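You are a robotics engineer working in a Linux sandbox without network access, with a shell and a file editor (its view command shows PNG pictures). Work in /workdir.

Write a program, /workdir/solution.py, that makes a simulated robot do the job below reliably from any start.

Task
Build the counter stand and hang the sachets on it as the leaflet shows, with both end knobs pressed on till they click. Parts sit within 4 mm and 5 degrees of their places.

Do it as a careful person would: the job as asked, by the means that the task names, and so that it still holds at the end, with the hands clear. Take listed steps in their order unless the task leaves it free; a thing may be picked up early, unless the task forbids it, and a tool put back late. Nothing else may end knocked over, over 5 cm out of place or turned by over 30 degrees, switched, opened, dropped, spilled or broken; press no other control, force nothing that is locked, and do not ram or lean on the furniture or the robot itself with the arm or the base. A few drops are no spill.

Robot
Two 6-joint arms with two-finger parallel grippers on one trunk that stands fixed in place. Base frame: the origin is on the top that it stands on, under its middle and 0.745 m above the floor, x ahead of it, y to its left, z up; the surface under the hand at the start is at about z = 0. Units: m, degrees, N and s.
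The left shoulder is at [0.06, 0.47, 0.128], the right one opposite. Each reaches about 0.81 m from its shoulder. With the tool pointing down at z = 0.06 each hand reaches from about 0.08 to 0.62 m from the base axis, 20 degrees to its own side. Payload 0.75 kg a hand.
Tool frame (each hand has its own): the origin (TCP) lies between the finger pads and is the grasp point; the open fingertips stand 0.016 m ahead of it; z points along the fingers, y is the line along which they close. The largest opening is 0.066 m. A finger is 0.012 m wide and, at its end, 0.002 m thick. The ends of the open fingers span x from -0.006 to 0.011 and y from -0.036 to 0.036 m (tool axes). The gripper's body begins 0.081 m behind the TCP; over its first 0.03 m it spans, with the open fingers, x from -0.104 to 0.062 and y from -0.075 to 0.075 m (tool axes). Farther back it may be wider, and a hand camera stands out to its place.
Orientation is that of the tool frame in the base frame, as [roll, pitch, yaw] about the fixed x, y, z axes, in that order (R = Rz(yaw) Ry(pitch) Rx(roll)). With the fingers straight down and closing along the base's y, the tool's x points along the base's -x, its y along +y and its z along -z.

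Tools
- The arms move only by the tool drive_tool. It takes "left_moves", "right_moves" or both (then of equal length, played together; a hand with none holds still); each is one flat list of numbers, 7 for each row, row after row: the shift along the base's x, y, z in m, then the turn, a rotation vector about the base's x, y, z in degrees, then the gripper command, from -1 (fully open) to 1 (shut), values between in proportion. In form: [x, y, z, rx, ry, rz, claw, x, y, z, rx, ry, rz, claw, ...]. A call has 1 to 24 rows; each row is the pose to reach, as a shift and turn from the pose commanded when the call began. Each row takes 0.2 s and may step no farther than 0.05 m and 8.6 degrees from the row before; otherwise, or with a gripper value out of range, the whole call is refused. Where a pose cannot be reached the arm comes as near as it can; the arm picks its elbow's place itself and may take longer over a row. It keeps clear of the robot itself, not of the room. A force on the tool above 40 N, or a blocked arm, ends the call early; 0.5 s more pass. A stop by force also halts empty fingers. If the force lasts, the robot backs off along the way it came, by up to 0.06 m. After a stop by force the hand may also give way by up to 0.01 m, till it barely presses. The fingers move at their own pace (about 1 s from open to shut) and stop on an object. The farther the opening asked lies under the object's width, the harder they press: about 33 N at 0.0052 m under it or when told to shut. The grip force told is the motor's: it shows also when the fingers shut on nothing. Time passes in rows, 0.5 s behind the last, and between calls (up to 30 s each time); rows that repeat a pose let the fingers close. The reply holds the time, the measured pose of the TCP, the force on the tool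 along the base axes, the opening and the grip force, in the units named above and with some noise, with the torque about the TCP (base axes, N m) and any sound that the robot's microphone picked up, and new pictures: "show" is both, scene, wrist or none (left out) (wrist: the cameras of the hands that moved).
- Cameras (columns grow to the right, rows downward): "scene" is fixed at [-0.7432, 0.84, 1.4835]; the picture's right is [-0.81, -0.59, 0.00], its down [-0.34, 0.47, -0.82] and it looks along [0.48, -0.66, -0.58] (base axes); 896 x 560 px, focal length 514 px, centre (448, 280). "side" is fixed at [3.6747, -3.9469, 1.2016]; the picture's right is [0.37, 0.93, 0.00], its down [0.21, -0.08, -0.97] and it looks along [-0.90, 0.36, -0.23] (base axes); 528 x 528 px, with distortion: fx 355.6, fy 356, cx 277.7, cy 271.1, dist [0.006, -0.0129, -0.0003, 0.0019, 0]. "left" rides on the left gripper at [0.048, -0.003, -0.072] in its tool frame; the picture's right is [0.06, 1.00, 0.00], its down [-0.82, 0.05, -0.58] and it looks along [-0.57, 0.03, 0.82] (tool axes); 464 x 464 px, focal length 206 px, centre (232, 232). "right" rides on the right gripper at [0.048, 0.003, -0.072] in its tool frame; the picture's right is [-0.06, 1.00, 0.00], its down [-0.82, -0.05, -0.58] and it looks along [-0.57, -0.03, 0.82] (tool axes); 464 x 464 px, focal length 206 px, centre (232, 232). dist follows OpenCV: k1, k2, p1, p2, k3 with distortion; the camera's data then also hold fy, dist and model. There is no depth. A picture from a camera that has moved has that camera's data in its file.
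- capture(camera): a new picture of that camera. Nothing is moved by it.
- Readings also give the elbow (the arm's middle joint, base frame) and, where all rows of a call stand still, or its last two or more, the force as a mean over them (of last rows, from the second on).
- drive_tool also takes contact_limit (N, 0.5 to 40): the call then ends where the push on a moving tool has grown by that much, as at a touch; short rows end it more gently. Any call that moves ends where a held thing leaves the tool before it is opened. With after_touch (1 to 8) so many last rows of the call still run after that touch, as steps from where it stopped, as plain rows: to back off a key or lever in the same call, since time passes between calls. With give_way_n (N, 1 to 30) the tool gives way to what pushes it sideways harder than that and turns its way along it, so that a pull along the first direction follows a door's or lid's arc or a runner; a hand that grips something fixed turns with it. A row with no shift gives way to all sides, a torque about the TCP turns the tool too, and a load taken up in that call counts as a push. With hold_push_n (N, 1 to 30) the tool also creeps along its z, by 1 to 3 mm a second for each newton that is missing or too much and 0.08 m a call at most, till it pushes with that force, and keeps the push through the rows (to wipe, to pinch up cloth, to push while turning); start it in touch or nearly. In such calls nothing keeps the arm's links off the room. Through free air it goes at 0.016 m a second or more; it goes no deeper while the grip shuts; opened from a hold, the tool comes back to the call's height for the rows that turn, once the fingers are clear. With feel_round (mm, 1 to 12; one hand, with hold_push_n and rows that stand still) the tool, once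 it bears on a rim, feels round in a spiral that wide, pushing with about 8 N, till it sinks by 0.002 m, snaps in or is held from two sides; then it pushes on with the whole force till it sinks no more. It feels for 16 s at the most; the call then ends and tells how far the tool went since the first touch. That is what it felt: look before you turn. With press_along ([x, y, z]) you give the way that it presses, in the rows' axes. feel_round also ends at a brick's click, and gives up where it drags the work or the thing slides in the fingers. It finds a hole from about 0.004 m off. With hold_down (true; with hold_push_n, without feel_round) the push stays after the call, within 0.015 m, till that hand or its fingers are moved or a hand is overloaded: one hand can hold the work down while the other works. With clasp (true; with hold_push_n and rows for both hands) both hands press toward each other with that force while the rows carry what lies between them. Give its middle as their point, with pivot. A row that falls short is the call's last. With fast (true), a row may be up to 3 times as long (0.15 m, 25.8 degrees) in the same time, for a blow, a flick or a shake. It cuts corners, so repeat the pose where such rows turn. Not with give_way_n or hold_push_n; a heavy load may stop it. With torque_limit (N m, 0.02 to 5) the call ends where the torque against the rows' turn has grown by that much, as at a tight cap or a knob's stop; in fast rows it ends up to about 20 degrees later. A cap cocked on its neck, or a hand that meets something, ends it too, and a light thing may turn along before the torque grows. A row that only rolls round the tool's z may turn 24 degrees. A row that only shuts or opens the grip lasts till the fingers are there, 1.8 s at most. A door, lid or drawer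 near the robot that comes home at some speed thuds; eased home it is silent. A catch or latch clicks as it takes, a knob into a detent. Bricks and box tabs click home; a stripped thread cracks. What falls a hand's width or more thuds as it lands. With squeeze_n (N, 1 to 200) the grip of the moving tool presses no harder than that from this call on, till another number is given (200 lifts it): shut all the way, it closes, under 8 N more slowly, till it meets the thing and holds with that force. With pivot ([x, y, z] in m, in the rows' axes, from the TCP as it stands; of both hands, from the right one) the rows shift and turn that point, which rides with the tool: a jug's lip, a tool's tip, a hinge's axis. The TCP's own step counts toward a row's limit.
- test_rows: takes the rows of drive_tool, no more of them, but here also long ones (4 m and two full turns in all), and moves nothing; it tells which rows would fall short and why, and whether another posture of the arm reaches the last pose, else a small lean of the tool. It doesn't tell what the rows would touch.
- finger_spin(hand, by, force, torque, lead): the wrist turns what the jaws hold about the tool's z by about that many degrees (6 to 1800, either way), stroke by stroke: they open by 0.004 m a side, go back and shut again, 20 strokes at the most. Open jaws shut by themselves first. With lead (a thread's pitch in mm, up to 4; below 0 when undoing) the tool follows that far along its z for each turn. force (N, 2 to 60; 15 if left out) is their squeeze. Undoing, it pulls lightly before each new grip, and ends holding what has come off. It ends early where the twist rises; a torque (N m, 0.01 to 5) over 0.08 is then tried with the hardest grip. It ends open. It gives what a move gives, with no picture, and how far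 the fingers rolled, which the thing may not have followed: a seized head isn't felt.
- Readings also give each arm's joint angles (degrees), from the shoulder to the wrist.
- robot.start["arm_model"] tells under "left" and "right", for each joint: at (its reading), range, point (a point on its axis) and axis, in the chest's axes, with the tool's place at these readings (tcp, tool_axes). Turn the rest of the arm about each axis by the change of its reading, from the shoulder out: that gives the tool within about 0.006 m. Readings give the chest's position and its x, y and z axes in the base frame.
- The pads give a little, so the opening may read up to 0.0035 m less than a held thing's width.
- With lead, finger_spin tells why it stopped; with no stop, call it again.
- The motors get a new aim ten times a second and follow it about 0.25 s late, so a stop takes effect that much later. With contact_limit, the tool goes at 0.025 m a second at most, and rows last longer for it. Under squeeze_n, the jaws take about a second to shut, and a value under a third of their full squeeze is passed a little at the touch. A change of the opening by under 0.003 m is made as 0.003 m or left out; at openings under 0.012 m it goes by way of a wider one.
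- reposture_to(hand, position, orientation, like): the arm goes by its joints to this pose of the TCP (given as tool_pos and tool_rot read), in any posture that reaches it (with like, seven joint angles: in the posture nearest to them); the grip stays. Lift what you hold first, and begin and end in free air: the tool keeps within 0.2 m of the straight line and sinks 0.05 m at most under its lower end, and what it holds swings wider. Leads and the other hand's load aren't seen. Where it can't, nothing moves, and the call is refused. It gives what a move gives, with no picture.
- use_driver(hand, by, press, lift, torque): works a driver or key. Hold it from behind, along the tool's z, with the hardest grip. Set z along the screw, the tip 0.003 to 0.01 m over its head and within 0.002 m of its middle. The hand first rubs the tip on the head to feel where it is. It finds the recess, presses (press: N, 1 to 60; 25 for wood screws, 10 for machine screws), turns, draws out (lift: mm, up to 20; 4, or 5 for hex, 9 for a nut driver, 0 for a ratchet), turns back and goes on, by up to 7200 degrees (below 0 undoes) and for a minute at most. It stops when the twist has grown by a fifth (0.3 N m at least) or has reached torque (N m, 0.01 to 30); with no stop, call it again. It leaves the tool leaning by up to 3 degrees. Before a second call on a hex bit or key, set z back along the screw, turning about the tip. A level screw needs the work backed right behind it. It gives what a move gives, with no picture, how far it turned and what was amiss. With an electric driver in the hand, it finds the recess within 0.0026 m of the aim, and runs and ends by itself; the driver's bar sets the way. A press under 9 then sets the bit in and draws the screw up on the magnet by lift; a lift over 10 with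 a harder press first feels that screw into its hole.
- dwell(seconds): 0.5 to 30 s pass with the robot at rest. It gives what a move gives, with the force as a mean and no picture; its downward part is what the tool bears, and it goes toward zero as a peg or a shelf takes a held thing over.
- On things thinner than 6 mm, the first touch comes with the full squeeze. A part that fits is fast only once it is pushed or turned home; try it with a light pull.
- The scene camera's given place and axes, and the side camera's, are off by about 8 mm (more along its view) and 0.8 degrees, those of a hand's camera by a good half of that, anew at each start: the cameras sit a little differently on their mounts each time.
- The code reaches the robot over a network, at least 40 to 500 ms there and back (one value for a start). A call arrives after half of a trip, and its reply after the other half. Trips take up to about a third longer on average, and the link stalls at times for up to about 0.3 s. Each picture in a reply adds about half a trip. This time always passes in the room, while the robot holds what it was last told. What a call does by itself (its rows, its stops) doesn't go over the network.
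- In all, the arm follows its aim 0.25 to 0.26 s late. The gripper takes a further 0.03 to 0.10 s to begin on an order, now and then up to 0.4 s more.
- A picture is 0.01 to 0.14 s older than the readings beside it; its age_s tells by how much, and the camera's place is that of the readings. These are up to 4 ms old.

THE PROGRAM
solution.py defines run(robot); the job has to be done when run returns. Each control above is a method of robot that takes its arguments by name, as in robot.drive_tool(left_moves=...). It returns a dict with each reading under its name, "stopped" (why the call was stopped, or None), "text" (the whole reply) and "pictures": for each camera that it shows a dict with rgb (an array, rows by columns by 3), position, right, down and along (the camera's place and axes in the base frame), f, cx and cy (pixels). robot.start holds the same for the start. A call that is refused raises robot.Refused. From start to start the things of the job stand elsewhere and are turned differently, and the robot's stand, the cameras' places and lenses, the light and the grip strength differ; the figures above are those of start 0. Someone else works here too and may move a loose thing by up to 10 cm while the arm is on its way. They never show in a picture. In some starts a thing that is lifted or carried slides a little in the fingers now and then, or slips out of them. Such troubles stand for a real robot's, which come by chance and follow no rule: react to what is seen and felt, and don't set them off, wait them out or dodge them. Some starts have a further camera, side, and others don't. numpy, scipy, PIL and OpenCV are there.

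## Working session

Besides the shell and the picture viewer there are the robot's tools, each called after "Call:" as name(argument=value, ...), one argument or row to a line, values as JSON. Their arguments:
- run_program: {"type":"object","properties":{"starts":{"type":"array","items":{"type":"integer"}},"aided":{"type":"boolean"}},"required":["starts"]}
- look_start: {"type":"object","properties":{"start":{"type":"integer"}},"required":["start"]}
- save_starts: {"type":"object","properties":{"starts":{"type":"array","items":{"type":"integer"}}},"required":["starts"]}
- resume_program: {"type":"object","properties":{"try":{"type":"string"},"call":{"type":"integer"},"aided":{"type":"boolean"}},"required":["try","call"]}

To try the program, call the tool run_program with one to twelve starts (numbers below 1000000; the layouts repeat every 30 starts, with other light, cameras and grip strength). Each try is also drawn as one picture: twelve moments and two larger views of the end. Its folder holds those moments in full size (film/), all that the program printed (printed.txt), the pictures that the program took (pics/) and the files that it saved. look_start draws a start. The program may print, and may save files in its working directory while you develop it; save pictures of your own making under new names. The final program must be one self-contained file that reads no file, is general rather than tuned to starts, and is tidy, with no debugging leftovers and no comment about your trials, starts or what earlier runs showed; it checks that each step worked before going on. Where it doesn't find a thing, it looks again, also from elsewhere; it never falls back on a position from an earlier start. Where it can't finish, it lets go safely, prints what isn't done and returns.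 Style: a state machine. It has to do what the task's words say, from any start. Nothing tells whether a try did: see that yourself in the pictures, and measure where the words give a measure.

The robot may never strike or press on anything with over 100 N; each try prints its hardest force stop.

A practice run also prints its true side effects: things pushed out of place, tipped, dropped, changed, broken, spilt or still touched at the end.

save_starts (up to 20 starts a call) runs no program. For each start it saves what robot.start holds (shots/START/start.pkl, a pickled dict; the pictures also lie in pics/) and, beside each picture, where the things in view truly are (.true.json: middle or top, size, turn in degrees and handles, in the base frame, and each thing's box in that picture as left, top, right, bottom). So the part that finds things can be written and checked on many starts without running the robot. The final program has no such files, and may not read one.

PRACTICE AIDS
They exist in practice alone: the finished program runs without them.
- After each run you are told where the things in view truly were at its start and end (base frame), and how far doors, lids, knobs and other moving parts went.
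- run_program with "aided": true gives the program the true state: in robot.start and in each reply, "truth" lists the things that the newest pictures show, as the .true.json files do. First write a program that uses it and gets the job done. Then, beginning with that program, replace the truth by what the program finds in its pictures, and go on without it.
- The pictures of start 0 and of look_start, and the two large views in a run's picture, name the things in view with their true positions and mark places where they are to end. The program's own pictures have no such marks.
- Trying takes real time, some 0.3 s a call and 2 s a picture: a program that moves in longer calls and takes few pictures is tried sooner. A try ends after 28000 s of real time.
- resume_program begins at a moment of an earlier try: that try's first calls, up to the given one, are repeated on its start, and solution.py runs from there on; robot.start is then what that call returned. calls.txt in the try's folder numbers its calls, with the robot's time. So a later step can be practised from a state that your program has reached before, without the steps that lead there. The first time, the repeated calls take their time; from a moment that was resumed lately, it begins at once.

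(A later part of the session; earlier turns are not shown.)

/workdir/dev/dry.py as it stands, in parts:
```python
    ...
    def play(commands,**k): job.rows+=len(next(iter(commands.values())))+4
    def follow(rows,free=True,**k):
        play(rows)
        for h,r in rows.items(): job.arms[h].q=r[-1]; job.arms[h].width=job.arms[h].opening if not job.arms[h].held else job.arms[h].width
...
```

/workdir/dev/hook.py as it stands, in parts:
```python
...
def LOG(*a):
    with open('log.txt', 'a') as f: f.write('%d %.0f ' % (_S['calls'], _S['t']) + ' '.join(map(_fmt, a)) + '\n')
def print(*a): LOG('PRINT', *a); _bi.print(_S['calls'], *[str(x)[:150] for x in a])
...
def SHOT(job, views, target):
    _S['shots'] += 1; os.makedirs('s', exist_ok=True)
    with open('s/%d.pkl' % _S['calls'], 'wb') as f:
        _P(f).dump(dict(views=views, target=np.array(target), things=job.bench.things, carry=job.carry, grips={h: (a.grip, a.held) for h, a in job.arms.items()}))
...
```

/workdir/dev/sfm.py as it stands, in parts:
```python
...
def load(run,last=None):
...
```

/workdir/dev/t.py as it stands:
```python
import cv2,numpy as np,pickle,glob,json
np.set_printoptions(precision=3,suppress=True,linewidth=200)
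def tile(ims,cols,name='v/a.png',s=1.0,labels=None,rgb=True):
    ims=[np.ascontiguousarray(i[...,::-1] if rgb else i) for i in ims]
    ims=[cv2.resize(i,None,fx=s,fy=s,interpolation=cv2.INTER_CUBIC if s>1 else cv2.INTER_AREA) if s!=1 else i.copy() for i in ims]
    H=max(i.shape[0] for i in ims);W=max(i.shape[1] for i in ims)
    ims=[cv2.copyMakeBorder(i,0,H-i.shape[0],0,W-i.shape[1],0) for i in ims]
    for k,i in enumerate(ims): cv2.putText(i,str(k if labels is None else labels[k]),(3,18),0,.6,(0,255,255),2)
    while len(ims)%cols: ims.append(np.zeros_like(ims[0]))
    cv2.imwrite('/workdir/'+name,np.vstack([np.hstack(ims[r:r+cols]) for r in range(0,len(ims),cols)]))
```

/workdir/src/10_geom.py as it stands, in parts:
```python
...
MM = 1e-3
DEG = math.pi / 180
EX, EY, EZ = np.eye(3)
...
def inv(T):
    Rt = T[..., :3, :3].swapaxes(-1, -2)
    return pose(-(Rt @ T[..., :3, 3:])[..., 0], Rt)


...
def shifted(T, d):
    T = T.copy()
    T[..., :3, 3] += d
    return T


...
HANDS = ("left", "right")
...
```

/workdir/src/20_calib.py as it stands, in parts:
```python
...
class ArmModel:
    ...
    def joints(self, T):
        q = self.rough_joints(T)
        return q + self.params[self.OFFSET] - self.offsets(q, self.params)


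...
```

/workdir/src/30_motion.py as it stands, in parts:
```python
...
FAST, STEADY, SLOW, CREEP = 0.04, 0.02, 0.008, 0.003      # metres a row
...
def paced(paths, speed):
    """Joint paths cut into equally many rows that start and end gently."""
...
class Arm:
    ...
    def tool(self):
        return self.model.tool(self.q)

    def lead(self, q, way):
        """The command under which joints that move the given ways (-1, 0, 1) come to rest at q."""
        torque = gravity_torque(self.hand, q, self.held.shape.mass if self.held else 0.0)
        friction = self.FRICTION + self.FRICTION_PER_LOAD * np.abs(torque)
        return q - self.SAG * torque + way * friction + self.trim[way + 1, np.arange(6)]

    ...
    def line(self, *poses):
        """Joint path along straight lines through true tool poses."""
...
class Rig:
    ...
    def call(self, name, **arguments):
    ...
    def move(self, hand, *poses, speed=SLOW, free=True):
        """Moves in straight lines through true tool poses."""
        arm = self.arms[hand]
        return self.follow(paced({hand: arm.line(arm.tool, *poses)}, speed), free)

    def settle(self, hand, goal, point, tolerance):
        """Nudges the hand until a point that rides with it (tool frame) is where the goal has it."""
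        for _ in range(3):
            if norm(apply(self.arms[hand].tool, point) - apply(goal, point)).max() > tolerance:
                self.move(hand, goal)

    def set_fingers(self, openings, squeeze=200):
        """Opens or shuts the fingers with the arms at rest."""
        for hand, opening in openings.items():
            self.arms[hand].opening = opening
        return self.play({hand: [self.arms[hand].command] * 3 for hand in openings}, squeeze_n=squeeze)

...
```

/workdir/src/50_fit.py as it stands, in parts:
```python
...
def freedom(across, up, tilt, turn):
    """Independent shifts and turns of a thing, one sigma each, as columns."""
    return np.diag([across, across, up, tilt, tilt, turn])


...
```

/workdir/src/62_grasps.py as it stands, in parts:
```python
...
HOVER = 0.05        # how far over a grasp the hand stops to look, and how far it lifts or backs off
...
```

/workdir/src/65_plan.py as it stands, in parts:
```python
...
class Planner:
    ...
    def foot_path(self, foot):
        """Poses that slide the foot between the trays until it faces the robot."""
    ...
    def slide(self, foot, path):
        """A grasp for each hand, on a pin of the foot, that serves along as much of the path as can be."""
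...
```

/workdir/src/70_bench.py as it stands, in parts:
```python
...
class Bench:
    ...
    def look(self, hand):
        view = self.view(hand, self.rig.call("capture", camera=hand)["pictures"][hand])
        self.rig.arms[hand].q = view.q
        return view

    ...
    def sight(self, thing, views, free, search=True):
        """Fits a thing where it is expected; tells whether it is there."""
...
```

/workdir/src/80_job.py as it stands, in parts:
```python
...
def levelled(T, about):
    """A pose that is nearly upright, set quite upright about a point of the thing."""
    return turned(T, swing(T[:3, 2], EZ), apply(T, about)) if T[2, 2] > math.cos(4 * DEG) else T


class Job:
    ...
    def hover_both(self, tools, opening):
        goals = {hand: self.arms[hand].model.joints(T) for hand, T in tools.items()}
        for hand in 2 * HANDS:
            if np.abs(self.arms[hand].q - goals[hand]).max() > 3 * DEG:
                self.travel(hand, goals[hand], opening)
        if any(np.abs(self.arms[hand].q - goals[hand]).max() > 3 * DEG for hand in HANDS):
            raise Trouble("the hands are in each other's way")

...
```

```bash
cd /workdir; cat src/40_shapes.py dev/hook.py dev/sh.py dev/build.sh; cat runs/014_start1/log.txt; tail -12 runs/014_start1/calls.txt | cut -c1-300
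```

```text
# ----------------------------------------------------------------------------
# Shapes.  Each is a few convex pieces (given in mm): z up, x to the front,
# the origin under the middle of the thing or of its line of pins.
# ----------------------------------------------------------------------------
PIN_Y = 115 * MM
FOOT_TOP, FOOT_PIN_TOP = 14 * MM, 32 * MM
POST_SHOULDER, POST_TOP = 106 * MM, 136 * MM
RAIL_TOP, HEADER_BAR_TOP = 10 * MM, 8 * MM
PEG_YS, PEG_Z, PEG_RADIUS = np.array([-93, -31, 31, 93]) * MM, 5 * MM, 2.25 * MM
PEG_KNEE, PEG_TIP = np.array([50, 0, 5]) * MM, np.array([61, 0, 11]) * MM
SACHET_TOP, SACHET_HOLE_Z, HOLE_RADIUS = 90 * MM, 78 * MM, 5.5 * MM
KNOB_TOP = 23 * MM
TRAY_TOP = 8 * MM


def box(xs, ys, zs):
    return np.array(list(itertools.product(xs, ys, zs)), float)


def slab(extent, bevel):
    """A box with its edges taken off."""
    return np.vstack([box(*[(low + bevel * (i != k), high - bevel * (i != k)) for i, (low, high) in enumerate(extent)])
                      for k in range(3)])


def lathe(*rings, y=0, sides=20):
    """Corners of a turned piece; a ring is (z, radius) or (z, x radius, y radius)."""
    a = (np.arange(sides) + 0.5) * 2 * math.pi / sides
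    grow = 2 / (1 + math.cos(math.pi / sides))
    return np.vstack([np.column_stack([grow * ring[1] * np.cos(a), y + grow * ring[-1] * np.sin(a),
                                       np.full(sides, ring[0])]) for ring in rings])


def rod(a, b, radius):
    a, b = np.asarray(a, float), np.asarray(b, float)
    return a + lathe((0, radius), (norm(b - a), radius), sides=8) @ frame(b - a, EY).T


def hull_planes(corners):
    """Planes (n, d) of a convex piece: n . p + d <= 0 inside."""
    return np.unique(ConvexHull(corners).equations.round(6), axis=0)


def thinned(points, cell):
    return points[np.unique(np.round(points / cell), axis=0, return_index=True)[1]]


Edges = namedtuple("Edges", "point along face other_face out painted")


class Shape:
    """Outline samples for fitting, planes for hiding and a point cloud for keeping clear."""
    SPACING = 3 * MM

    def __init__(self, kind, mass, painted, bare=(), holes=(), symmetry=1):
        self.kind, self.mass, self.symmetry = kind, mass, symmetry
        self.pieces = [np.asarray(piece) * MM for piece in [*painted, *bare]]
        self.planes = [hull_planes(piece) for piece in self.pieces]
        self.painted_planes = self.planes[:len(painted)]
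        self.corners = np.vstack(self.pieces)
        self.middle = (self.corners.min(0) + self.corners.max(0)) / 2
        self.radius = norm(self.corners - self.middle).max()
        samples = [self.piece_edges(i, i < len(painted)) for i in range(len(self.pieces))]
        samples += [self.rim(np.array(centre) * MM, normal) for centre, normal in holes]
        self.edges = Edges(*(np.concatenate(column) for column in zip(*samples)))
        self.cloud = thinned(np.vstack([self.corners] + [self.skin(piece) for piece in self.pieces]), 3.5 * MM)
        skins = [(thinned(self.skin(piece), 3.5 * MM), piece.mean(0)) for piece in self.pieces[:len(painted)]]
        core = np.vstack([skin - np.clip(0.4 * (skin - middle), -8 * MM, 8 * MM) for skin, middle in skins])
        self.core = core[np.random.default_rng(0).choice(len(core), 40 if self.radius < 0.1 else 240)]

    def depth(self, points):
        """About how far points lie outside each piece (below 0: inside)."""
        return np.array([(points @ p[:, :3].T + p[:, 3]).max(-1) for p in self.planes])

    def piece_edges(self, index, painted):
        hull, rows = ConvexHull(self.pieces[index]), []
        for face, (corners, neighbours) in enumerate(zip(hull.simplices, hull.neighbors)):
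            for skip, other in enumerate(neighbours):
                n1, n2 = hull.equations[[face, other], :3]
                if other > face and n1 @ n2 < 0.9995:
                    a, b = hull.points[np.delete(corners, skip)]
                    count = max(1, round(norm(b - a) / self.SPACING))
                    rows += [(a + (b - a) * (i + 0.5) / count, unit(b - a), n1, n2, unit(n1 + n2), painted)
                             for i in range(count)]
        edges = Edges(*map(np.array, zip(*rows)))
        free = self.depth(edges.point + 0.4 * MM * edges.out).min(0) > 0.1 * MM
        return [column[free] for column in edges]

    @staticmethod
    def rim(centre, normal, count=14):
        a = np.arange(count) * 2 * math.pi / count
        radial = np.column_stack([np.cos(a), np.sin(a), 0 * a]) @ frame(normal, EY).T
        face = np.tile(normal, (count, 1))
        return [centre + HOLE_RADIUS * radial, np.cross(face, radial), face, 0 * face, -radial, np.ones(count, bool)]

    @staticmethod
    def skin(piece):
        points = []
        for a, b, c in piece[ConvexHull(piece).simplices]:
            a, b, c = sorted((a, b, c), key=lambda p: -norm(a + b + c - 3 * p))
            u, v = np.meshgrid(np.linspace(0, 1, int(max(norm(b - a), norm(c - a)) / (2.5 * MM)) + 2),
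                               np.linspace(0, 1, int(norm(c - b) / (2.5 * MM)) + 2))
            points.append(a + u.reshape(-1, 1) * (b - a + v.reshape(-1, 1) * (c - b)))
        return np.vstack(points)


def pin(low, high, y=0):
    return lathe((low, 4.4), (high - 2, 4.4), (high, 3.4), y=y, sides=12)


ROUND = 0       # symmetry of a thing that looks the same however it is turned about its z
FOOT = Shape("foot", 0.0, [slab(((-25, 95), (-130, 130), (4, 14)), 1.6)], [pin(14, 32, y) for y in (-115, 115)])
POST = Shape("post", 0.05, [lathe((0, 14.7), (3, 14.7)), lathe((3, 8.7), (102, 8.7)), lathe((102, 14.7), (105.6, 14.7))],
             [pin(105.6, 136)], symmetry=ROUND)
RAIL = Shape("rail", 0.08, [box((-15, 15), (-130, 130), (0, 10))],
             [rod(a + (0, y, 0), b + (0, y, 0), 2.25) for y in PEG_YS / MM
              for a, b in ((np.array([15, 0, 5]), PEG_KNEE / MM), (PEG_KNEE / MM, PEG_TIP / MM))],
             [((0, y, z), up * EZ) for y in (-115, 115) for z, up in ((10, 1), (0, -1))])
HEADER = Shape("header", 0.06, [box((-11.2, 11.2), (-130, 130), (0, 8)), box((-1.5, 1.5), (-94.5, 94.5), (8, 62))],
               holes=[((0, y, z), up * EZ) for y in (-115, 115) for z, up in ((8, 1), (0, -1))], symmetry=2)
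SACHET = Shape("sachet", 0.03, [np.vstack([lathe((0, 9.5, 23.7), (45, 9.5, 23.7)), box((-1.5, 1.5), (-24, 24), [56])]),
                          box((-1.5, 1.5), (-24, 24), (56, 90))],
               holes=[((0, 0, 78), side * EX) for side in (1, -1)], symmetry=2)
TRAY = Shape("tray", 0.0, [box((-135, 135), (-145, 145), (0, 8))], symmetry=2)
KNOB = Shape("knob", 0.02, [lathe((0, 10), (13, 10), (17, 9.1), (20, 7.1), (22, 4.4), (23, 1), sides=16)], symmetry=ROUND)


class Thing:
    """A part of the job and where it is believed to be."""

    def __init__(self, shape, colour, T):
        self.shape, self.colour, self.T = shape, colour, T
        self.lost, self.parked = False, 0

    def __str__(self):
        return "%s %s" % (self.colour, self.shape.kind)

    @property
    def middle(self):
        return apply(self.T, self.shape.middle)

    @property
    def upright(self):
        return self.T[2, 2] > math.cos(25 * DEG)

    def parts(self, T):
        return [(self, T)]

    def planes(self):
        return moved_planes(self.shape.planes, self.T)

    def cloud(self):
        return apply(self.T, self.shape.cloud)


class Group:
    """Things that are fitted as one; its pose moves them all from where they are."""
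    Extent = namedtuple("Extent", "middle radius")

    def __init__(self, things, middle):
        self.things, self.shape = things, self.Extent(middle, 0.15)

    def parts(self, T):
        return [(thing, T @ thing.T) for thing in self.things]


def moved_planes(pieces, T):
    back = inv(T)
    return [planes @ back for planes in pieces]


def pierced(eye, points, pieces, reach=1.0):
    """Which rays from the eye meet a convex piece within `reach` times the way to their points."""
    if not pieces or not len(points):
        return np.zeros(len(points), bool)
    planes, first = np.vstack(pieces), np.cumsum([0] + [len(p) for p in pieces[:-1]])
    slope = (points - eye) @ planes[:, :3].T
    t = -(planes[:, :3] @ eye + planes[:, 3]) / np.where(slope == 0, 1e-12, slope)
    enter = np.maximum.reduceat(np.where(slope < 0, t, 0), first, axis=1)
    leave = np.minimum.reduceat(np.where(slope >= 0, t, reach), first, axis=1)
    return (enter < leave).any(1)


# The hand, in its tool frame.  A finger's sections are (z, half width, thickness).
FINGER_X, FINGER_TIP = 3 * MM, 16 * MM
FINGER = ((15, 5, 1.5), (0, 8, 5.5), (-20, 15, 14), (-50, 30, 26), (-60, 33, 26), (-77, 22, 26))
HAND_BOXES = (((-22, 22), (-75, 75), (-102, -77)), ((-42, 18), (-24, 24), (-140, -102)),
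              ((-120, -42), (-26, 26), (-140, -99)), ((22, 62), (-13, 13), (-97, -76)),
              ((-38, 38), (-38, 38), (-225, -140)))
FINGER_PLANES = [hull_planes(np.vstack([box((FINGER_X / MM - w, FINGER_X / MM + w), (0, side * t), [z]) for z, w, t in FINGER]) * MM)
                 for side in (1, -1)]
HAND_PLANES = [hull_planes(box(*extent) * MM) for extent in HAND_BOXES]


def finger_planes(tool, width, margin=2 * MM):
    return [moved_planes([planes - (0, 0, 0, margin)], tool @ pose((0, side * width / 2, 0)))[0]
            for planes, side in zip(FINGER_PLANES, (1, -1))]


def hand_planes(tool, width):
    return finger_planes(tool, width, 4 * MM) + moved_planes([p - (0, 0, 0, 4 * MM) for p in HAND_PLANES], tool)
# dev only: logging, overlay shots, checkpoints
import pickle as _pk, time as _tm, traceback as _tb, builtins as _bi
_S = dict(calls=0, t=0.0, shots=0, t0=_tm.time(), views=[])
def _fmt(a):
    if isinstance(a, (list, np.ndarray)) and len(a) and not isinstance(np.ravel(a)[0], str): return '[' + ' '.join('%.1f' % x for x in np.ravel(a)) + ']'
    if isinstance(a, (float, np.floating)): return '%.2f' % a
    return str(a)
def LOG(*a):
    with open('log.txt', 'a') as f: f.write('%d %.0f ' % (_S['calls'], _S['t']) + ' '.join(map(_fmt, a)) + '\n')
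def print(*a): LOG('PRINT', *a); _bi.print(_S['calls'], *[str(x)[:150] for x in a])
class _P(_pk.Pickler):
    def persistent_id(s, o):
        if isinstance(o, Shape): return ('shape', o.kind)
        if isinstance(o, type) and globals().get(o.__name__) is o and o.__module__ == Shape.__module__: return ('cls', o.__name__)
        if isinstance(o, _Rec): return ('robot', 0)
class _U(_pk.Unpickler):
    def persistent_load(s, p):
        if p[0] == 'shape': return globals()[p[1].upper()]
        return globals()[p[1]] if p[0] == 'cls' else _S.get('robot')
def SHOT(job, views, target):
    _S['shots'] += 1; os.makedirs('s', exist_ok=True)
    with open('s/%d.pkl' % _S['calls'], 'wb') as f:
        _P(f).dump(dict(views=views, target=np.array(target), things=job.bench.things, carry=job.carry, grips={h: (a.grip, a.held) for h, a in job.arms.items()}))
class _Rec:
    def __init__(s, robot): s._r = robot; s.Refused = robot.Refused; s.start = robot.start
    def __getattr__(s, n):
        def f(**k):
            r = getattr(s._r, n)(**k); _S['calls'] += 1; _S['t'] = r.get('time', _S['t'])
            extra = [l for l in r['text'].split('\n') if not l.startswith(('time', 'left', 'right', 'chest'))] if n != 'capture' else []
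            if extra or r.get('stopped'): LOG('REPLY', n, r.get('stopped'), *extra)
            _S['reply'] = r
            return r
        return f
def _wrap(name):
    f = getattr(Job, name)
    def g(self):
        if name not in ('choose', 'clear_way') or True:
            os.makedirs('c', exist_ok=True)
            if name != 'survey' and not os.path.exists('c/%d.pkl' % _S['calls']):
                with open('c/%d.pkl' % _S['calls'], 'wb') as o: _P(o).dump((self, name, _S['calls']))
        c = self.carry
        LOG('==', name, *((c.hand, c.thing, c.place or c.goal[:2, 3] / MM, 'lean', round(angle(c.grasp.G[:3, 2], -EZ) / DEG), 'cost', c.cost) if name == 'pick' else ()))
        return f(self)
    setattr(Job, name, g)
for _n in STATES: _wrap(_n)
_learn = Arm.learn
def _l(self, goal):
    with open('err.txt', 'a') as f: f.write('%d %s %s\n' % (_S['calls'], self.hand, ' '.join('%.3f' % x for x in np.r_[self.way, (goal - self.q) / DEG, self.trim[[0, 2]].ravel() / DEG, goal / DEG, (fk(self.hand, self.q) - fk(self.hand, goal))[:3, 3] / MM])))
    _learn(self, goal)
Arm.learn = _l
def run(robot):
    robot = _S['robot'] = _Rec(robot)
    try:
        if RESUME and robot.start['time'] > 0:
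            job, name, _S['calls'] = _U(open(RESUME, 'rb')).load(); job.troubles = 0
            job.run(getattr(job, name))
        else:
            job = Job(robot); job.run(job.survey)
    except Exception:
        LOG('CRASH', _tb.format_exc()); _bi.print('CRASH', _tb.format_exc()[-300:])
    LOG('END real', _tm.time() - _S['t0'], 'cpu', _tm.process_time())
# python dev/sh.py RUN CALL... [-z half-size] [-n no overlay]: overlay shots -> v/a.png
exec(open('/workdir/dev/u.py').read())
class _U(pickle.Unpickler):
    def persistent_load(s,p):
        if p[0]=='shape': return globals()[p[1].upper()]
        return globals()[p[1]] if p[0]=='cls' else None
def rundir(r):
    if '_start' not in r: r=r.replace('_','_start')
    return glob.glob('/workdir/runs/*'+r)[-1]
def shot(r,c): return _U(open(f'{rundir(r)}/s/{c}.pkl','rb')).load()
def ckpt(r,c): return _U(open(f'{rundir(r)}/c/{c}.pkl','rb')).load()
def crop(v,things,around,size,px=380,others=None):
    c,z=v.project(np.array(around)); r=min(size*v.f/max(z,.03),232) if size else 232
    c=np.clip(c,r,463-r); s=px/(2*r); M=np.array([[s,0,px/2-s*c[0]],[0,s,px/2-s*c[1]]])
    im=cv2.warpAffine(np.uint8(255*np.clip(v.rgb*v.gain/255,0,1)**.75),M,(px,px),flags=cv2.INTER_CUBIC)
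    for t in things:
        o=outline(t,t.T,v,in_front(v,t,t.T,things if others is None else others),400)
        if o is None: continue
        for p in v.project(o[0])[0]@M[:,:2].T+M[:,2]: cv2.circle(im,tuple(np.int32(np.round(p*8))),5,(0,255,255),-1,cv2.LINE_AA,3)
    return im
if __name__=='__main__' and sys.argv[0].endswith('sh.py'):
    A=sys.argv[1:]; size=None; plain='-n' in A; A=[a for a in A if a!='-n']
    if '-z' in A: i=A.index('-z'); size=float(A[i+1]); del A[i:i+2]
    ims=[];lab=[]
    for a in A:
        if '_' in a: r=a; continue
        D=shot(r,a)
        for v in D['views']: ims.append(crop(v,[] if plain else [t for t in solids(D['things']) if not t.lost],D['target'],size)); lab.append(a+v.hand[0])
    tile(ims,min(4,len(ims)),labels=lab)
#!/bin/sh
# sh dev/build.sh dev [checkpoint [exp.py]] : src + hook -> solution.py ;  sh dev/build.sh : final
cd /workdir
if [ -n "$1" ]; then
  { echo "import os"; echo "os.environ['OPENBLAS_NUM_THREADS']='1'"; for f in src/*.py $3; do cat $f; echo; echo; done
    echo "RESUME='$2'"; echo "STATES=[n for n in 'survey choose search clear_way slide pick park bring engage lower press release inspect recover finish'.split() if hasattr(Job,n)]"; cat dev/hook.py; } > solution.py
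else
  python - <<'P'
import glob
t='\n\n\n'.join(open(f).read().strip('\n') for f in sorted(glob.glob('src/*.py')))+'\n'
open('solution.py','w').write(''.join(l for l in t.splitlines(True) if not l.rstrip().endswith('#dev')))
P
fi
python -m py_compile solution.py && wc -l solution.py
0 0 == survey
15 44 find white tray 0.57 [375.1 294.6 5.9] 0.81
15 44 find white tray 0.36 [366.6 -314.6 5.6] 0.60
15 44 find grey foot 0.83 [323.5 -22.1 18.1] 0.08
15 44 find red rail 0.68 [405.3 -287.0 16.6] 1.03
15 44 find red rail 0.60 [428.4 295.1 16.9] 0.46
15 44 find yellow header 0.79 [488.4 -317.2 40.9] 0.32
15 44 find orange sachet 0.41 [306.3 195.0 51.0] 1.57
15 44 find orange sachet 0.36 [338.9 260.3 49.9] 0.35
15 44 find green sachet 0.72 [167.0 -206.8 8.2] 91.52
15 44 find green sachet 0.56 [233.9 -391.6 50.8] 0.75
15 44 find blue sachet 0.50 [330.5 -350.5 52.5] 0.27
15 44 find blue sachet 0.44 [310.0 427.5 50.6] 0.85
15 44 find purple sachet 0.45 [340.6 332.6 51.0] 0.51
15 44 find purple sachet 0.43 [328.5 -422.7 53.4] 1.09
15 44 find black post 0.63 [288.8 -182.7 75.9] 0.20
15 44 find black post 0.62 [258.0 174.2 75.7] 0.12
15 44 find chrome post 0.49 [283.9 -389.4 75.9] 0.11
15 44 find chrome post 0.44 [251.1 238.2 75.8] 0.34
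15 44 find gold knob 0.67 [242.3 399.2 18.9] 1.25
15 44 find gold knob 0.59 [260.8 -447.9 19.1] 1.91
15 44 == choose
15 44 == clear_way
15 44 == slide
20 89 sight grey foot 0.80 62 0.98 [-0.5 -0.5 0.3] 0.08
22 91 sight grey foot 0.74 62 0.99 [0.1 -0.1 0.0] 0.11
24 94 sight grey foot 0.86 84 0.96 [-0.1 1.3 -0.5] 0.29
26 96 sight grey foot 0.75 87 0.98 [-0.3 -0.8 1.1] 0.45
30 103 widths [9.5 9.5]
31 105 REPLY drive_tool stopped in row 6 (left hand): the held thing left the tool; the commanded pose is now the measured one stopped in row 6 (left hand): the held thing left the tool; the commanded pose is now the measured one
31 105 PRINT Trouble: the move was stopped: stopped in row 6 (left hand): the held thing left the tool; the commanded pose is now the measured one
31 105 END real 139.44 cpu 48.13
20 89.1 s capture
21 91.3 s drive_tool
22 91.4 s capture
23 93.7 s drive_tool
24 93.9 s capture
25 96.1 s drive_tool
26 96.3 s capture
27 98.3 s drive_tool
28 99.8 s drive_tool
29 101.3 s drive_tool
30 103.0 s drive_tool
31 105.2 s drive_tool
```

```bash
cd /workdir; ls runs/014_start1 runs/014_start1/film; python dev/sh.py 014_1 20 22 24 26; cat runs/014_start9/log.txt | tail -8 | cut -c1-200
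```

```text
runs/014_start1:
c
calls.txt
err.txt
film
film.png
log.txt
pics
printed.txt
s
solution.py

runs/014_start1/film:
00_0s.png
01_7s.png
02_13s.png
03_19s.png
04_29s.png
05_36s.png
06_78s.png
07_85s.png
08_91s.png
09_96s.png
10_103s.png
11_105s.png
20 85 sight grey foot 0.85 80 0.96 [-0.2 0.1 0.3] 0.14
22 87 sight grey foot 0.85 80 0.97 [-0.2 1.1 0.6] 0.23
24 90 sight grey foot 0.92 29 0.87 [-0.2 -1.3 -0.6] 0.28
26 92 sight grey foot 0.93 28 0.85 [0.0 -0.1 0.1] 0.34
28 95 widths [9.6 9.6]
29 98 REPLY drive_tool stopped in row 7 (left hand): the held thing left the tool; the commanded pose is now the measured one stopped in row 7 (left hand): the held thing left the tool; the commanded 
29 98 PRINT Trouble: the move was stopped: stopped in row 7 (left hand): the held thing left the tool; the commanded pose is now the measured one
29 98 END real 136.20 cpu 48.15
```

View /workdir/v/a.png

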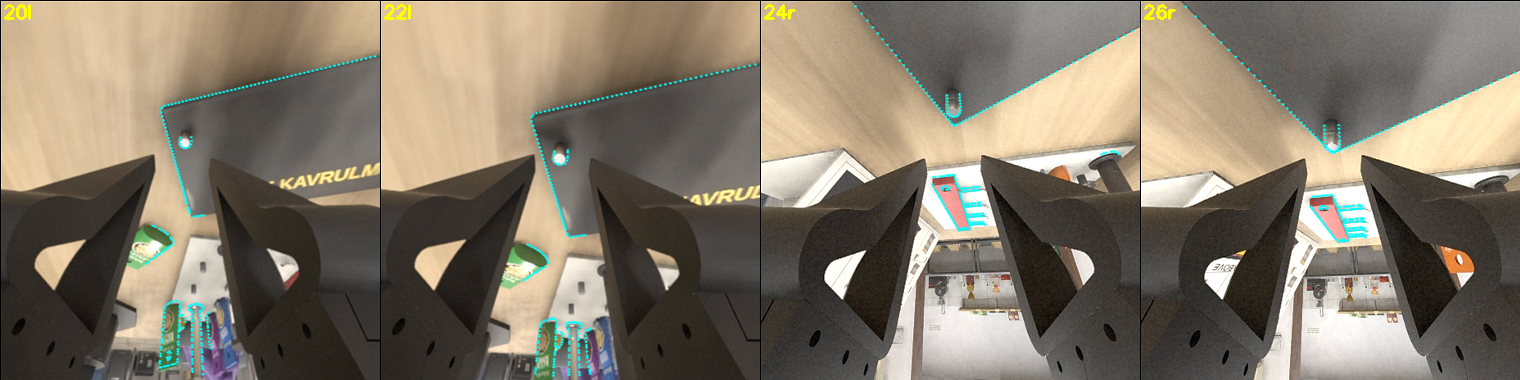

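```bash
cd /workdir; cat dev/u.py | head -70; python - <<'E'
import json,glob
for s in range(30):
    seen={}
    for f in glob.glob(f'shots/{s}/pics/*.true.json'):
        d=json.load(open(f))
        for t in (d if isinstance(d,list) else d.get('things',d)):
            if 'foot' in str(t.get('name','')): seen=t
    if s==0: print(seen)
    print(s,{k:v for k,v in seen.items() if k in('middle','turn','top','turn_deg','yaw')})
E
```

```text
import os
os.environ['OPENBLAS_NUM_THREADS']='1'
exec(open('/workdir/dev/t.py').read())
for _f in sorted(glob.glob('/workdir/src/[1-8]*.py')): exec(compile(open(_f).read(),_f,'exec'))
import time,sys
def LOG(*a): pass
def SHOT(*a): pass
def load_views(run,models=None):
    L=pickle.load(open(f'/workdir/runs/{run}/log.pkl','rb'))
    P=[(i,h,r) for i,(n,k,r) in enumerate(L) for h in HANDS if h in r.get('pictures',{}) and h+'_width' in r]
    if models is None:
        models={}
        for h in HANDS:
            M=np.array([inv(read_tool(r,h))@read_camera(r['pictures'][h]) for i,g,r in P if g==h])
            models[h]=ArmModel(h,pose(M[:,:3,3].mean(0),Rotation.from_matrix(M[:,:3,:3]).mean().as_matrix()))
    V=[]
    for i,h,r in P: V.append(View(models[h],r['pictures'][h],r[h+'_width'])); V[-1].i=i
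    return models,V
def showp(models):
    for h,m in models.items():
        p=m.params; print(h[0],'off',np.round(p[:6]/DEG,2),'tilt',np.round(p[6:8]/DEG,2),'sh',np.round(p[8:11]/MM,1),'cam',np.round(p[11:14]/MM,1),np.round(p[14:17]/DEG,2),'flex',np.round(p[17:]/DEG,2))
def ortho(v,O,U,W,ur,wr,s=5,grid=10):
    "image of the plane O+u*U+w*W (mm ranges), s px/mm, w upward"
    u=np.arange(ur[0]*s,ur[1]*s)/s; w=np.arange(wr[1]*s,wr[0]*s,-1)/s
    P=np.array(O)+u[None,:,None]*MM*np.array(U)+w[:,None,None]*MM*np.array(W)
    px,_=v.project(P); im=cv2.remap(v.rgb,px[...,0].astype('f4'),px[...,1].astype('f4'),cv2.INTER_CUBIC); o=im.copy()
    for a in range(-300,1200,grid):
        if ur[0]<=a<ur[1]: x=int((a-ur[0])*s); cv2.line(o,(x,0),(x,9999),(0,255,255),1); cv2.putText(im,str(a),(x-6,im.shape[0]-3),0,.38,(0,0,255),1)
        if wr[0]<=a<wr[1]: y=int((wr[1]-a)*s); cv2.line(o,(0,y),(9999,y),(0,255,255),1); cv2.putText(im,str(a),(0,y+4),0,.38,(0,0,255),1)
    return cv2.addWeighted(im,.75,o,.25,0)
def tri(obs):
    A=np.zeros((3,3));b=np.zeros(3)
    for v,p in obs: d=v.rays(p); M=np.eye(3)-np.outer(d,d); A+=M;b+=M@v.eye
    X=np.linalg.solve(A,b); return X
def load_cal(run,cal=None):
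    C=pickle.load(open(f'/workdir/runs/{cal or run}/cal.pkl','rb')); models={h:ArmModel(h,C[h][0]) for h in C}
    for h in C: models[h].params=C[h][1]
    return load_views(run,models)

import zlib
def records(run,pix=True):
    f=open(f'/workdir/runs/{run}/rec.pkl','rb'); L=[]
    while True:
        try: L.append(pickle.load(f))
        except EOFError: break
    if pix:
        P={}
        for p in glob.glob(f'/workdir/runs/{run}/pics/*.png'):
            if 'left' in p or 'right' in p:
                im=np.ascontiguousarray(cv2.imread(p)[...,::-1]); P[zlib.crc32(im.tobytes())]=im
        for n,k,r in L:
            if n!='note':
                for c,p in (r.get('pictures') or {}).items(): p['rgb']=P.get(p['rgb'])
    return L
def rec_views(run):
    L=records(run); P=[(i,h,r) for i,(n,k,r) in enumerate(L) if n not in('note','start') for h in HANDS if h in (r.get('pictures') or {})]
    models={}
    for h in HANDS:
        M=np.array([inv(read_tool(r,h))@read_camera(r['pictures'][h]) for i,g,r in P if g==h and h+'_tool_pos' in r])
        models[h]=ArmModel(h,pose(M[:,:3,3].mean(0),Rotation.from_matrix(M[:,:3,:3]).mean().as_matrix()))
    V=[]
    for i,h,r in P: V.append(View(models[h],r['pictures'][h],r.get(h+'_width',.066))); V[-1].i=i
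    return models,V
def truth(s): return json.load(open(f'/workdir/shots/{s%30}/pics/000_scene.true.json'))['things']
def survey(s):
    C=pickle.load(open(f'/workdir/cache/{s}.pkl','rb')); models={h:ArmModel(h,C['mount'][h]) for h in HANDS}
    for h in HANDS: models[h].params=C['params'][h].copy()
    return models,[View(models[h],p,w) for h,p,w in C['pics']],C
LAY=list(range(30))+[32]
def balance_all(V):
{'name': 'stand foot', 'centre': [0.278, -0.026, 0.016], 'size': [0.26, 0.12, 0.032], 'yaw': 11.0, 'tilt': 0, 'foot_top_z': [0.0, 0.032], 'box': [0, 75, 41, 150]}
0 {'yaw': 11.0}
1 {'yaw': 23.0}
2 {'yaw': -12.0}
3 {'yaw': 18.0}
4 {'yaw': -166.0}
5 {'yaw': 81.0}
6 {'yaw': 11.0}
7 {'yaw': -179.0}
8 {'yaw': 17.0}
9 {'yaw': 176.0}
10 {'yaw': 159.0}
11 {'yaw': 162.0}
12 {'yaw': 23.0}
13 {'yaw': -85.0}
14 {'yaw': -169.0}
15 {'yaw': 173.0}
16 {'yaw': -157.0}
17 {'yaw': -93.0}
18 {'yaw': -153.0}
19 {'yaw': -4.0}
20 {'yaw': -177.0}
21 {'yaw': -153.0}
22 {'yaw': -20.0}
23 {'yaw': -173.0}
24 {'yaw': -171.0}
25 {'yaw': -177.0}
26 {'yaw': 20.0}
27 {'yaw': -23.0}
28 {'yaw': 3.0}
29 {'yaw': 2.0}
```

View /workdir/runs/014_start1/film/11_105s.png

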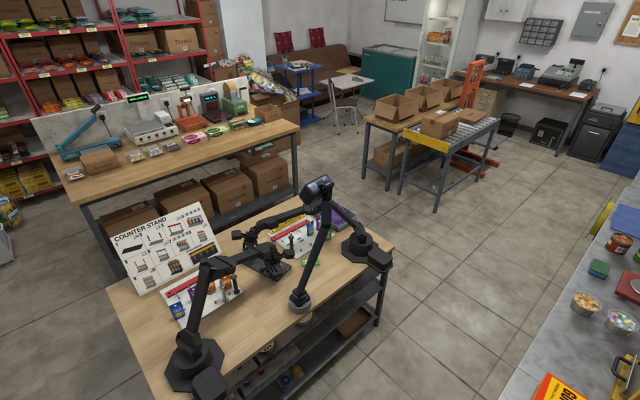

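```bash
cd /workdir; cat dev/dry.py dev/why.py; sed -n 70,140p dev/u.py; cat src/10_geom.py | sed -n 1,202p | grep -n "^def \|^[A-Z_]* =\|^class" 
```

```text
# kinematic dry run of the planner on cached layouts:  python dev/dry.py [-v] S...
exec(open('/workdir/dev/u.py').read())
VERB='-v' in sys.argv
def fake_job(s):
    m,V,th,D=detected(s)
    class R: start=pickle.load(open('/workdir/shots/0/start.pkl','rb')); Refused=KeyError
    job=Job(R); b=job.bench
    for h,a in job.arms.items(): a.model=m[h]; a.q=survey_joints(h,*SURVEY[-1]); a.adrift=False
    b.things=th; b.where=D['where']; b.fixtures=fixtures(b.where,D['points'][D['err']<.6]); job.rows=0
    def play(commands,**k): job.rows+=len(next(iter(commands.values())))+4
    def follow(rows,free=True,**k):
        play(rows)
        for h,r in rows.items(): job.arms[h].q=r[-1]; job.arms[h].width=job.arms[h].opening if not job.arms[h].held else job.arms[h].width
    job.rig.follow=follow
    return job,V
def lean(T): return angle(T[:3,2],-EZ)/DEG
def dry(s):
    job,V=fake_job(s); state=job.choose; out=[]; t0=time.time(); rig=job.rig; n=0
    try:
      while state!=job.inspect:
        n+=1
        if n>90: raise Trouble('endless')
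        if state==job.slide:
            foot=job.foot(); p=job.planner.slide(foot,job.planner.foot_path(foot))
            job.hover_both({h:shifted(p.path[0]@g.G,HOVER*EZ) for h,g in p.grasps.items()},.031)
            foot.T=p.path[-1]
            for h,g in p.grasps.items(): job.arms[h].q=job.arms[h].model.joints(shifted(foot.T@g.G,HOVER*EZ))
            out.append('slide%d(%.1f y%d)'%(len(p.path),p.cost,foot.T[1,3]/MM)); state=job.choose
        elif state==job.pick:
            c=job.carry; a=job.arms[c.hand]; g=c.grasp
            out.append('%s%s%s%s:%.1f'%(c.hand[0].upper(),c.thing.shape.kind[0],'' if c.thing.upright else '_','' if c.place else '>(%d,%d)'%tuple(c.goal[:2,3]*100),c.cost))
            if VERB: print(c.thing,c.place,c.hand,'lean',round(lean(g.G)),'cost %.1f'%c.cost,'%.0fs'%(time.time()-t0))
            job.approach(c.hand,shifted(c.stance@g.G,HOVER*EZ),c.stance@g.G,g.opening)
            a.held,a.grasp,a.grip,a.width=c.thing,g,inv(g.G),g.width; a.opening=0
            if c.place:
                job.sense=lambda **k:None; job.bring()
                if not job.watched: out[-1]+='!W'
                c.place.thing=c.thing
            else: job.approach(c.hand,shifted(c.goal,HOVER*EZ)@g.G,c.goal@g.G,0); c.thing.parked+=1
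            c.thing.T=c.goal; a.held=None; a.width=a.opening=g.opening
            a.q=a.model.joints(shifted(c.goal@g.G,HOVER*c.goal[:3,:3]@g.back)); state=job.choose
        else: state=state()
      job.inspect()
    except Trouble as t: out.append('## '+str(t))
    short=[o for o in out if VERB or '>' in o or '#' in o or '!' in o or 'slide' in o or float(o.split(':')[1])>3.5]
    print(s,'n%d %ds cpu%d'%(len(out),job.rows*.2,time.time()-t0),*short,flush=True)
    return job,V
if __name__=='__main__':
    for s in [int(a) for a in sys.argv[1:] if a!='-v']: dry(s)
def why(job,thing,T=None,grasps=None,shifts=(0,.025,.055),top=3):
    T=thing.T if T is None else T; grasps=grasps or grasps_of(thing.shape,thing.T)
    for h in HANDS:
        room=job.bench.room(h,without=[thing]); rows=[]
        for g in grasps:
            for S in stances(thing.shape,T):
                q=room.arm.model.rough_joints(np.array([shifted(S@g.G,z*EZ) for z in shifts])); st=strain(q).max()
                if st<np.inf:
                    c,r=arm_balls(room.arm,q,g.opening,False); d,i=room.tree.query(c); d=d-r; k=np.unravel_index(d.argmin(),d.shape)
                    rows.append((-round(d.min()/MM,1),round(st,1),'lean',round(angle(g.G[:3,2],-EZ)/DEG),'gap',round(room.gaps(q,g.opening).min()/MM,1),'ball',int(k[1]),'step',int(k[0]),(room.tree.data[i[k]]/MM).astype(int).tolist()))
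        print(' ',thing,h,(thing.middle/MM).astype(int),len(rows)); [print('    ',*r) for r in sorted(rows)[:top]]
def balance_all(V):
    for h in HANDS:
        W=[v for v in V if v.hand==h]
        if not W: continue
        g=WOOD/np.median(np.vstack([wood_samples(v,1) for v in W]),0)
        for v in W: balance(v,g)
def overlay(v,things,s=3,around=None,size=None,others=()):
    im=cv2.resize(np.uint8(255*np.clip(v.rgb*v.gain/255,0,1)**.8),None,fx=s,fy=s,interpolation=cv2.INTER_CUBIC)
    for t in things:
        o=outline(t,t.T,v,in_front(v,t,t.T,others),400)
        if o is None: continue
        for p in (v.project(o[0])[0]+.5)*s-.5: cv2.circle(im,tuple(np.int32(np.round(p*8))),6,(0,255,255),-1,cv2.LINE_AA,3)
    if around is not None:
        c,z=v.project(np.array(around)); r=int(size*v.f/max(z,.03)*s); c=np.int32(c*s)
        im=cv2.resize(cv2.getRectSubPix(im,(2*r,2*r),(float(c[0]),float(c[1]))),(300,300),interpolation=cv2.INTER_AREA if r>150 else cv2.INTER_CUBIC)
    return im
COL={'hazelnut':'orange','pistachio':'green','chickpea':'blue','raisin':'purple'}
def match_truth(t,TR):
    L=[r for r in TR if t.shape.kind in r['name'] and COL.get(r['name'].split()[0],t.colour)==t.colour]
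    if not L: return None
    return min(L,key=lambda r:norm(np.array(r['centre'])-t.middle))
def compare(t,TR):
    r=match_truth(t,TR)
    if r is None: return None
    d=(t.middle-np.array(r['centre']))/MM; tilt=angle(t.T[:3,2],EZ)/DEG-r['tilt']
    dy=wrap(yaw_of(-t.T[:3,1])-(r['yaw']+180)*DEG)/DEG
    if t.shape.symmetry==2: dy=(dy+90)%180-90
    if t.shape.symmetry==0: dy=0
    return d,tilt,dy
SH={s.kind:s for s in (FOOT,RAIL,HEADER,SACHET,POST,KNOB,TRAY)}
def detected(s):
    m,V,C=survey(s); D=pickle.load(open(f'/workdir/cache/d{s}.pkl','rb'))
    for h in m: m[h].params=D['params'][h].copy()
    for v in V: v.place()
    balance_all(V)
    return m,V,[Thing(SH[k],c,T) for k,c,T in D['things']],D
def topview(V,things=(),where=None,z=.008,fine=3):
    A=np.array([np.dstack([flattened(v,np.uint8(np.clip(v.rgb*v.gain,0,255)),z,fine,cv2.INTER_LINEAR),flattened(v,clear_pixels(v),z,fine)]) for v in V])
    S=np.where(A[...,3:]>0,A[...,:3].astype(np.uint16),999); S.sort(0); n=(A[...,3]>0).sum(0)
    im=np.ascontiguousarray(np.uint8(np.minimum(np.take_along_axis(S,(n//2)[None,...,None].clip(0,len(V)-1),0)[0],255)))
    if where is not None:
        w=cv2.resize(np.uint8(where),None,fx=fine,fy=fine,interpolation=0); im[w-cv2.erode(w,np.ones((3,3)))>0]=(255,0,255)
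    for t in things:
        for p in t.shape.pieces:
            c=(apply(t.T,p)[:,:2]-GRID_LOW[:2])/CELL*fine
            cv2.polylines(im,[cv2.convexHull(np.int32(np.round(c[:,::-1]*8)))],True,(0,255,255),1,cv2.LINE_AA,3)
    return np.ascontiguousarray(im[::-1,::-1])
18:MM = 1e-3
19:DEG = math.pi / 180
23:def unit(v):
28:def norm(v):
32:def skew(v):
38:def rot(rotvec):
42:def rotvec(R):
46:def axis_rot(axis, angle):
56:def pose(p=(0, 0, 0), R=np.eye(3)):
63:def flat_pose(x, y, z, yaw):
67:def inv(T):
72:def apply(T, points):
76:def shifted(T, d):
82:def turned(T, R, about):
87:def blend(A, B, s):
92:def gap(A, B):
98:def angle(u, v):
102:def wrap(a):
106:def yaw_of(v):
110:def frame(z, x):
117:def swing(u, v):
122:def hand_axes(yaw, lean=0.0, roll=0.0):
130:HANDS = ("left", "right")
131:SHOULDER = {"left": np.array([0.06, 0.47, 0.128]), "right": np.array([0.06, -0.47, 0.128])}
132:JOINT_SIGN = {"left": np.array([-1, 1, 1, -1, 1, -1]), "right": np.ones(6)}
133:UPPER_ARM = np.array([0.05955, 0.0, 0.3])
135:TOOL_AXES = np.array([[0, 0, 1.0], [0, 1, 0], [-1, 0, 0]])
136:JOINT_LOW = np.array([-170, -98, 14, -165, -100, -170]) * DEG
137:JOINT_HIGH = np.array([170, 66, 168, 165, 122, 170]) * DEG
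140:def chain(hand, q):
152:def fk(hand, q):
156:def ik(hand, T):
172:def moments(hand, q, loads):
181:def gravity_torque(hand, q, load=0.0):
188:def push_torque(hand, q, force):
193:def read_tool(reply, hand):
198:def read_camera(picture):
```

```bash
cd /workdir; cat > /tmp/exp1.py <<'E'
def _slide(self):
    foot, rig = self.foot(), self.rig
    plan = self.planner.slide(foot, self.planner.foot_path(foot))
    start, grips = plan.path[0], {}
    self.hover_both({hand: shifted(start @ grasp.G, HOVER * EZ) for hand, grasp in plan.grasps.items()}, plan.grasps["left"].opening)
    for hand, grasp in plan.grasps.items():
        LOG(hand, 'G', grasp.G[:3,3]/MM, 'x', (start@grasp.G)[:3,0], 'y', (start@grasp.G)[:3,1], 'z', (start@grasp.G)[:3,2])
        for rise in (0.025, 0):
            view = self.bench.look(hand)
            self.bench.sight(foot, [view], freedom(5 * MM, 2.5 * MM, 0.3 * DEG, 1.2 * DEG))
            goal = shifted(levelled(foot.T, grasp.G[:3, 3]) @ grasp.G, rise * EZ)
            rig.move(hand, shifted(goal, (self.arms[hand].tool[2, 3] - goal[2, 3]) * 0.7 * EZ), goal)
        rig.settle(hand, goal, np.zeros(3), 1.2 * MM)
        grips[hand] = inv(start) @ goal
    def rep(tag, r):
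        LOG(tag, *[x for h in HANDS for x in (h[0], np.array(r[h+'_contact_force']), r[h+'_width']/MM, r[h+'_grasp_force'], (self.arms[h].tool[:3,3]-(start@grips[h])[:3,3])/MM)])
    rep('open', rig.call('dwell', seconds=0.5))
    rep('shut', rig.set_fingers(dict.fromkeys(HANDS, 0.0)))
    rep('shut', rig.call('dwell', seconds=1))
    v=[self.bench.look(h) for h in HANDS]; SHOT(self, v, foot.middle)
    for k in range(1, 31):
        rows = {hand: np.linspace(self.arms[hand].model.joints(plan.path[k-1] @ grips[hand]), self.arms[hand].model.joints(plan.path[k] @ grips[hand]), 4)[1:] for hand in HANDS}
        r = rig.play({h: [self.arms[h].lead(q, np.zeros(6,int)) for q in rows[h]] for h in HANDS})
        rep('k%d'%k, r); LOG('   want', *[((plan.path[k] @ grips[h])[:3,3]-(start@grips[h])[:3,3])/MM for h in HANDS])
        if k<6: v=[self.bench.look(h) for h in HANDS]; SHOT(self, v, foot.middle)
    rig.set_fingers({hand: grasp.opening for hand, grasp in plan.grasps.items()})
    rig.follow(paced({hand: arm.line(arm.tool, shifted(arm.tool, HOVER * EZ)) for hand, arm in self.arms.items()}, STEADY))
Job.slide = _slide
E
sh dev/build.sh dev /workdir/runs/014_start1/c/15.pkl /tmp/exp1.py
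```

```text
2353 solution.py
```

Call:
resume_program(
  try="014_start1",
  call=15,
)

```text
start 1: the program ran to its end; ended at 95 s after 38 calls; force stops 0; side effects: cs foot is still touched; picture: runs/015_start1/film.png
truly, at the start (base frame, m): stand foot middle [0.32, -0.019, 0.016], turned 23.0 degrees; post middle [0.251, 0.177, 0.076], turned 127.0 degrees; post middle [0.287, -0.179, 0.076], turned 162.0 degrees; peg rail middle [0.421, 0.3, 0.015], turned -90.0 degrees; hazelnut sachet middle [0.331, 0.264, 0.053], turned -90.0 degrees; pistachio sachet middle [0.166, -0.205, 0.009], turned -31.0 degrees; chickpea sachet middle [0.299, 0.429, 0.053], turned 81.0 degrees; raisin sachet middle [0.331, -0.418, 0.053], turned -90.0 degrees; post middle [0.243, 0.241, 0.076], turned 175.0 degrees; post middle [0.285, -0.385, 0.076], turned 98.0 degrees; peg rail middle [0.405, -0.282, 0.015], turned -92.0 degrees; raisin sachet middle [0.331, 0.336, 0.053], turned -90.0 degrees; chickpea sachet middle [0.331, -0.346, 0.053], turned -90.0 degrees; pistachio sachet middle [0.235, -0.388, 0.053], turned -121.0 degrees; hazelnut sachet middle [0.299, 0.199, 0.053], turned -98.0 degrees; header sign middle [0.488, -0.31, 0.039], turned -90.0 degrees
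truly, at the end (base frame, m): stand foot middle [0.304, -0.016, 0.016], turned 4.0 degrees; post middle [0.251, 0.177, 0.076], turned 127.0 degrees; post middle [0.287, -0.179, 0.076], turned 162.0 degrees; peg rail middle [0.421, 0.3, 0.015], turned -90.0 degrees; hazelnut sachet middle [0.331, 0.264, 0.053], turned -90.0 degrees; pistachio sachet middle [0.166, -0.205, 0.009], turned -31.0 degrees; chickpea sachet middle [0.299, 0.429, 0.053], turned 81.0 degrees; raisin sachet middle [0.331, -0.418, 0.053], turned -90.0 degrees; post middle [0.243, 0.241, 0.076], turned 175.0 degrees; post middle [0.285, -0.385, 0.076], turned 98.0 degrees; peg rail middle [0.405, -0.282, 0.015], turned -92.0 degrees; raisin sachet middle [0.331, 0.336, 0.053], turned -90.0 degrees; chickpea sachet middle [0.331, -0.346, 0.053], turned -90.0 degrees; pistachio sachet middle [0.235, -0.388, 0.053], turned -121.0 degrees; hazelnut sachet middle [0.299, 0.199, 0.053], turned -98.0 degrees; header sign middle [0.488, -0.31, 0.039], turned -90.0 degrees
53 Trouble: the move was stopped: stopped in row 3 (left hand): the held thing left the tool; the commanded pose is now the measured one
```

```bash
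cd /workdir; cat runs/015_start1/log.txt | cut -c1-200; python dev/sh.py 015_1 34 37 40 43 46 49 -n
```

```text
15 0 == choose
15 0 == clear_way
15 0 == slide
19 61 left G [2.9 -115.8 32.5] x [-0.1 1.0 -0.0] y [1.0 0.1 0.0] z [0.0 -0.0 -1.0]
20 61 sight grey foot 0.77 62 0.98 [-0.3 -0.4 0.0] 0.09
22 63 sight grey foot 0.73 62 0.99 [0.0 -0.3 0.4] 0.12
25 69 right G [0.6 114.7 34.4] x [-0.1 -0.9 -0.5] y [-1.0 0.1 0.0] z [0.1 0.5 -0.9]
26 69 sight grey foot 0.85 84 0.97 [-0.4 1.1 -0.1] 0.29
28 71 sight grey foot 0.77 86 0.97 [-0.1 -0.5 0.6] 0.44
32 78 open l [0.1 0.2 -0.1] 31.10 0.00 [0.5 0.7 0.9] r [-1.1 -1.8 -0.2] 31.10 0.10 [0.5 -0.2 0.3]
33 80 shut l [-1.6 1.3 -0.6] 9.50 33.00 [-1.1 0.7 1.1] r [2.1 2.5 -0.6] 9.50 32.90 [0.1 0.2 0.6]
34 82 shut l [-0.5 1.8 -0.1] 9.50 33.20 [-1.1 0.7 1.1] r [1.6 2.1 0.3] 9.50 33.00 [0.1 0.2 0.6]
37 83 k1 l [4.8 -14.2 0.5] 9.80 33.10 [-1.5 1.7 1.0] r [4.2 7.3 0.7] 9.80 32.60 [0.1 0.1 0.5]
37 83    want [-3.6 8.6 0.0] [1.7 -5.4 0.0]
40 85 k2 l [3.8 -14.1 0.9] 9.80 32.80 [-4.5 11.5 0.6] r [7.2 11.8 -0.3] 9.80 32.90 [1.2 -2.8 0.8]
40 85    want [-6.8 17.2 0.0] [3.0 -11.2 0.0]
43 87 k3 l [4.3 -13.8 0.8] 9.80 32.70 [-7.1 19.8 0.1] r [7.8 13.5 0.1] 9.80 32.90 [2.2 -8.5 0.5]
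43 87    want [-9.4 25.8 0.0] [3.8 -17.1 0.0]
46 89 k4 l [2.4 -11.1 -0.7] 9.80 33.00 [-9.3 28.7 -0.5] r [9.0 13.1 1.0] 9.80 33.10 [2.3 -14.9 0.8]
46 89    want [-11.5 34.3 0.0] [4.2 -23.4 0.0]
49 91 k5 l [3.8 -12.2 0.6] 9.80 32.80 [-11.7 37.4 -0.8] r [6.3 10.8 -0.6] 9.80 33.30 [2.3 -22.4 0.9]
49 91    want [-13.1 42.8 0.0] [4.2 -29.8 0.0]
52 93 k6 l [3.6 -11.5 -0.4] 7.80 32.70 [-11.8 46.7 -1.5] r [6.1 11.8 -0.6] 9.80 32.70 [1.6 -27.7 0.9]
52 93    want [-14.3 51.2 0.0] [3.6 -36.4 0.0]
53 95 REPLY drive_tool stopped in row 3 (left hand): the held thing left the tool; the commanded pose is now the measured one stopped in row 3 (left hand): the held thing left the tool; the commanded 
53 95 PRINT Trouble: the move was stopped: stopped in row 3 (left hand): the held thing left the tool; the commanded pose is now the measured one
53 95 END real 95.25 cpu 3.70Traceback (most recent call last):
  File "/workdir/dev/sh.py", line 27, in <module>
    D=shot(r,a)
  File "/workdir/dev/sh.py", line 10, in shot
    def shot(r,c): return _U(open(f'{rundir(r)}/s/{c}.pkl','rb')).load()
                             ~~~~^^^^^^^^^^^^^^^^^^^^^^^^^^^^^^^
FileNotFoundError: [Errno 2] No such file or directory: '/workdir/runs/015_start1/s/34.pkl'
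```

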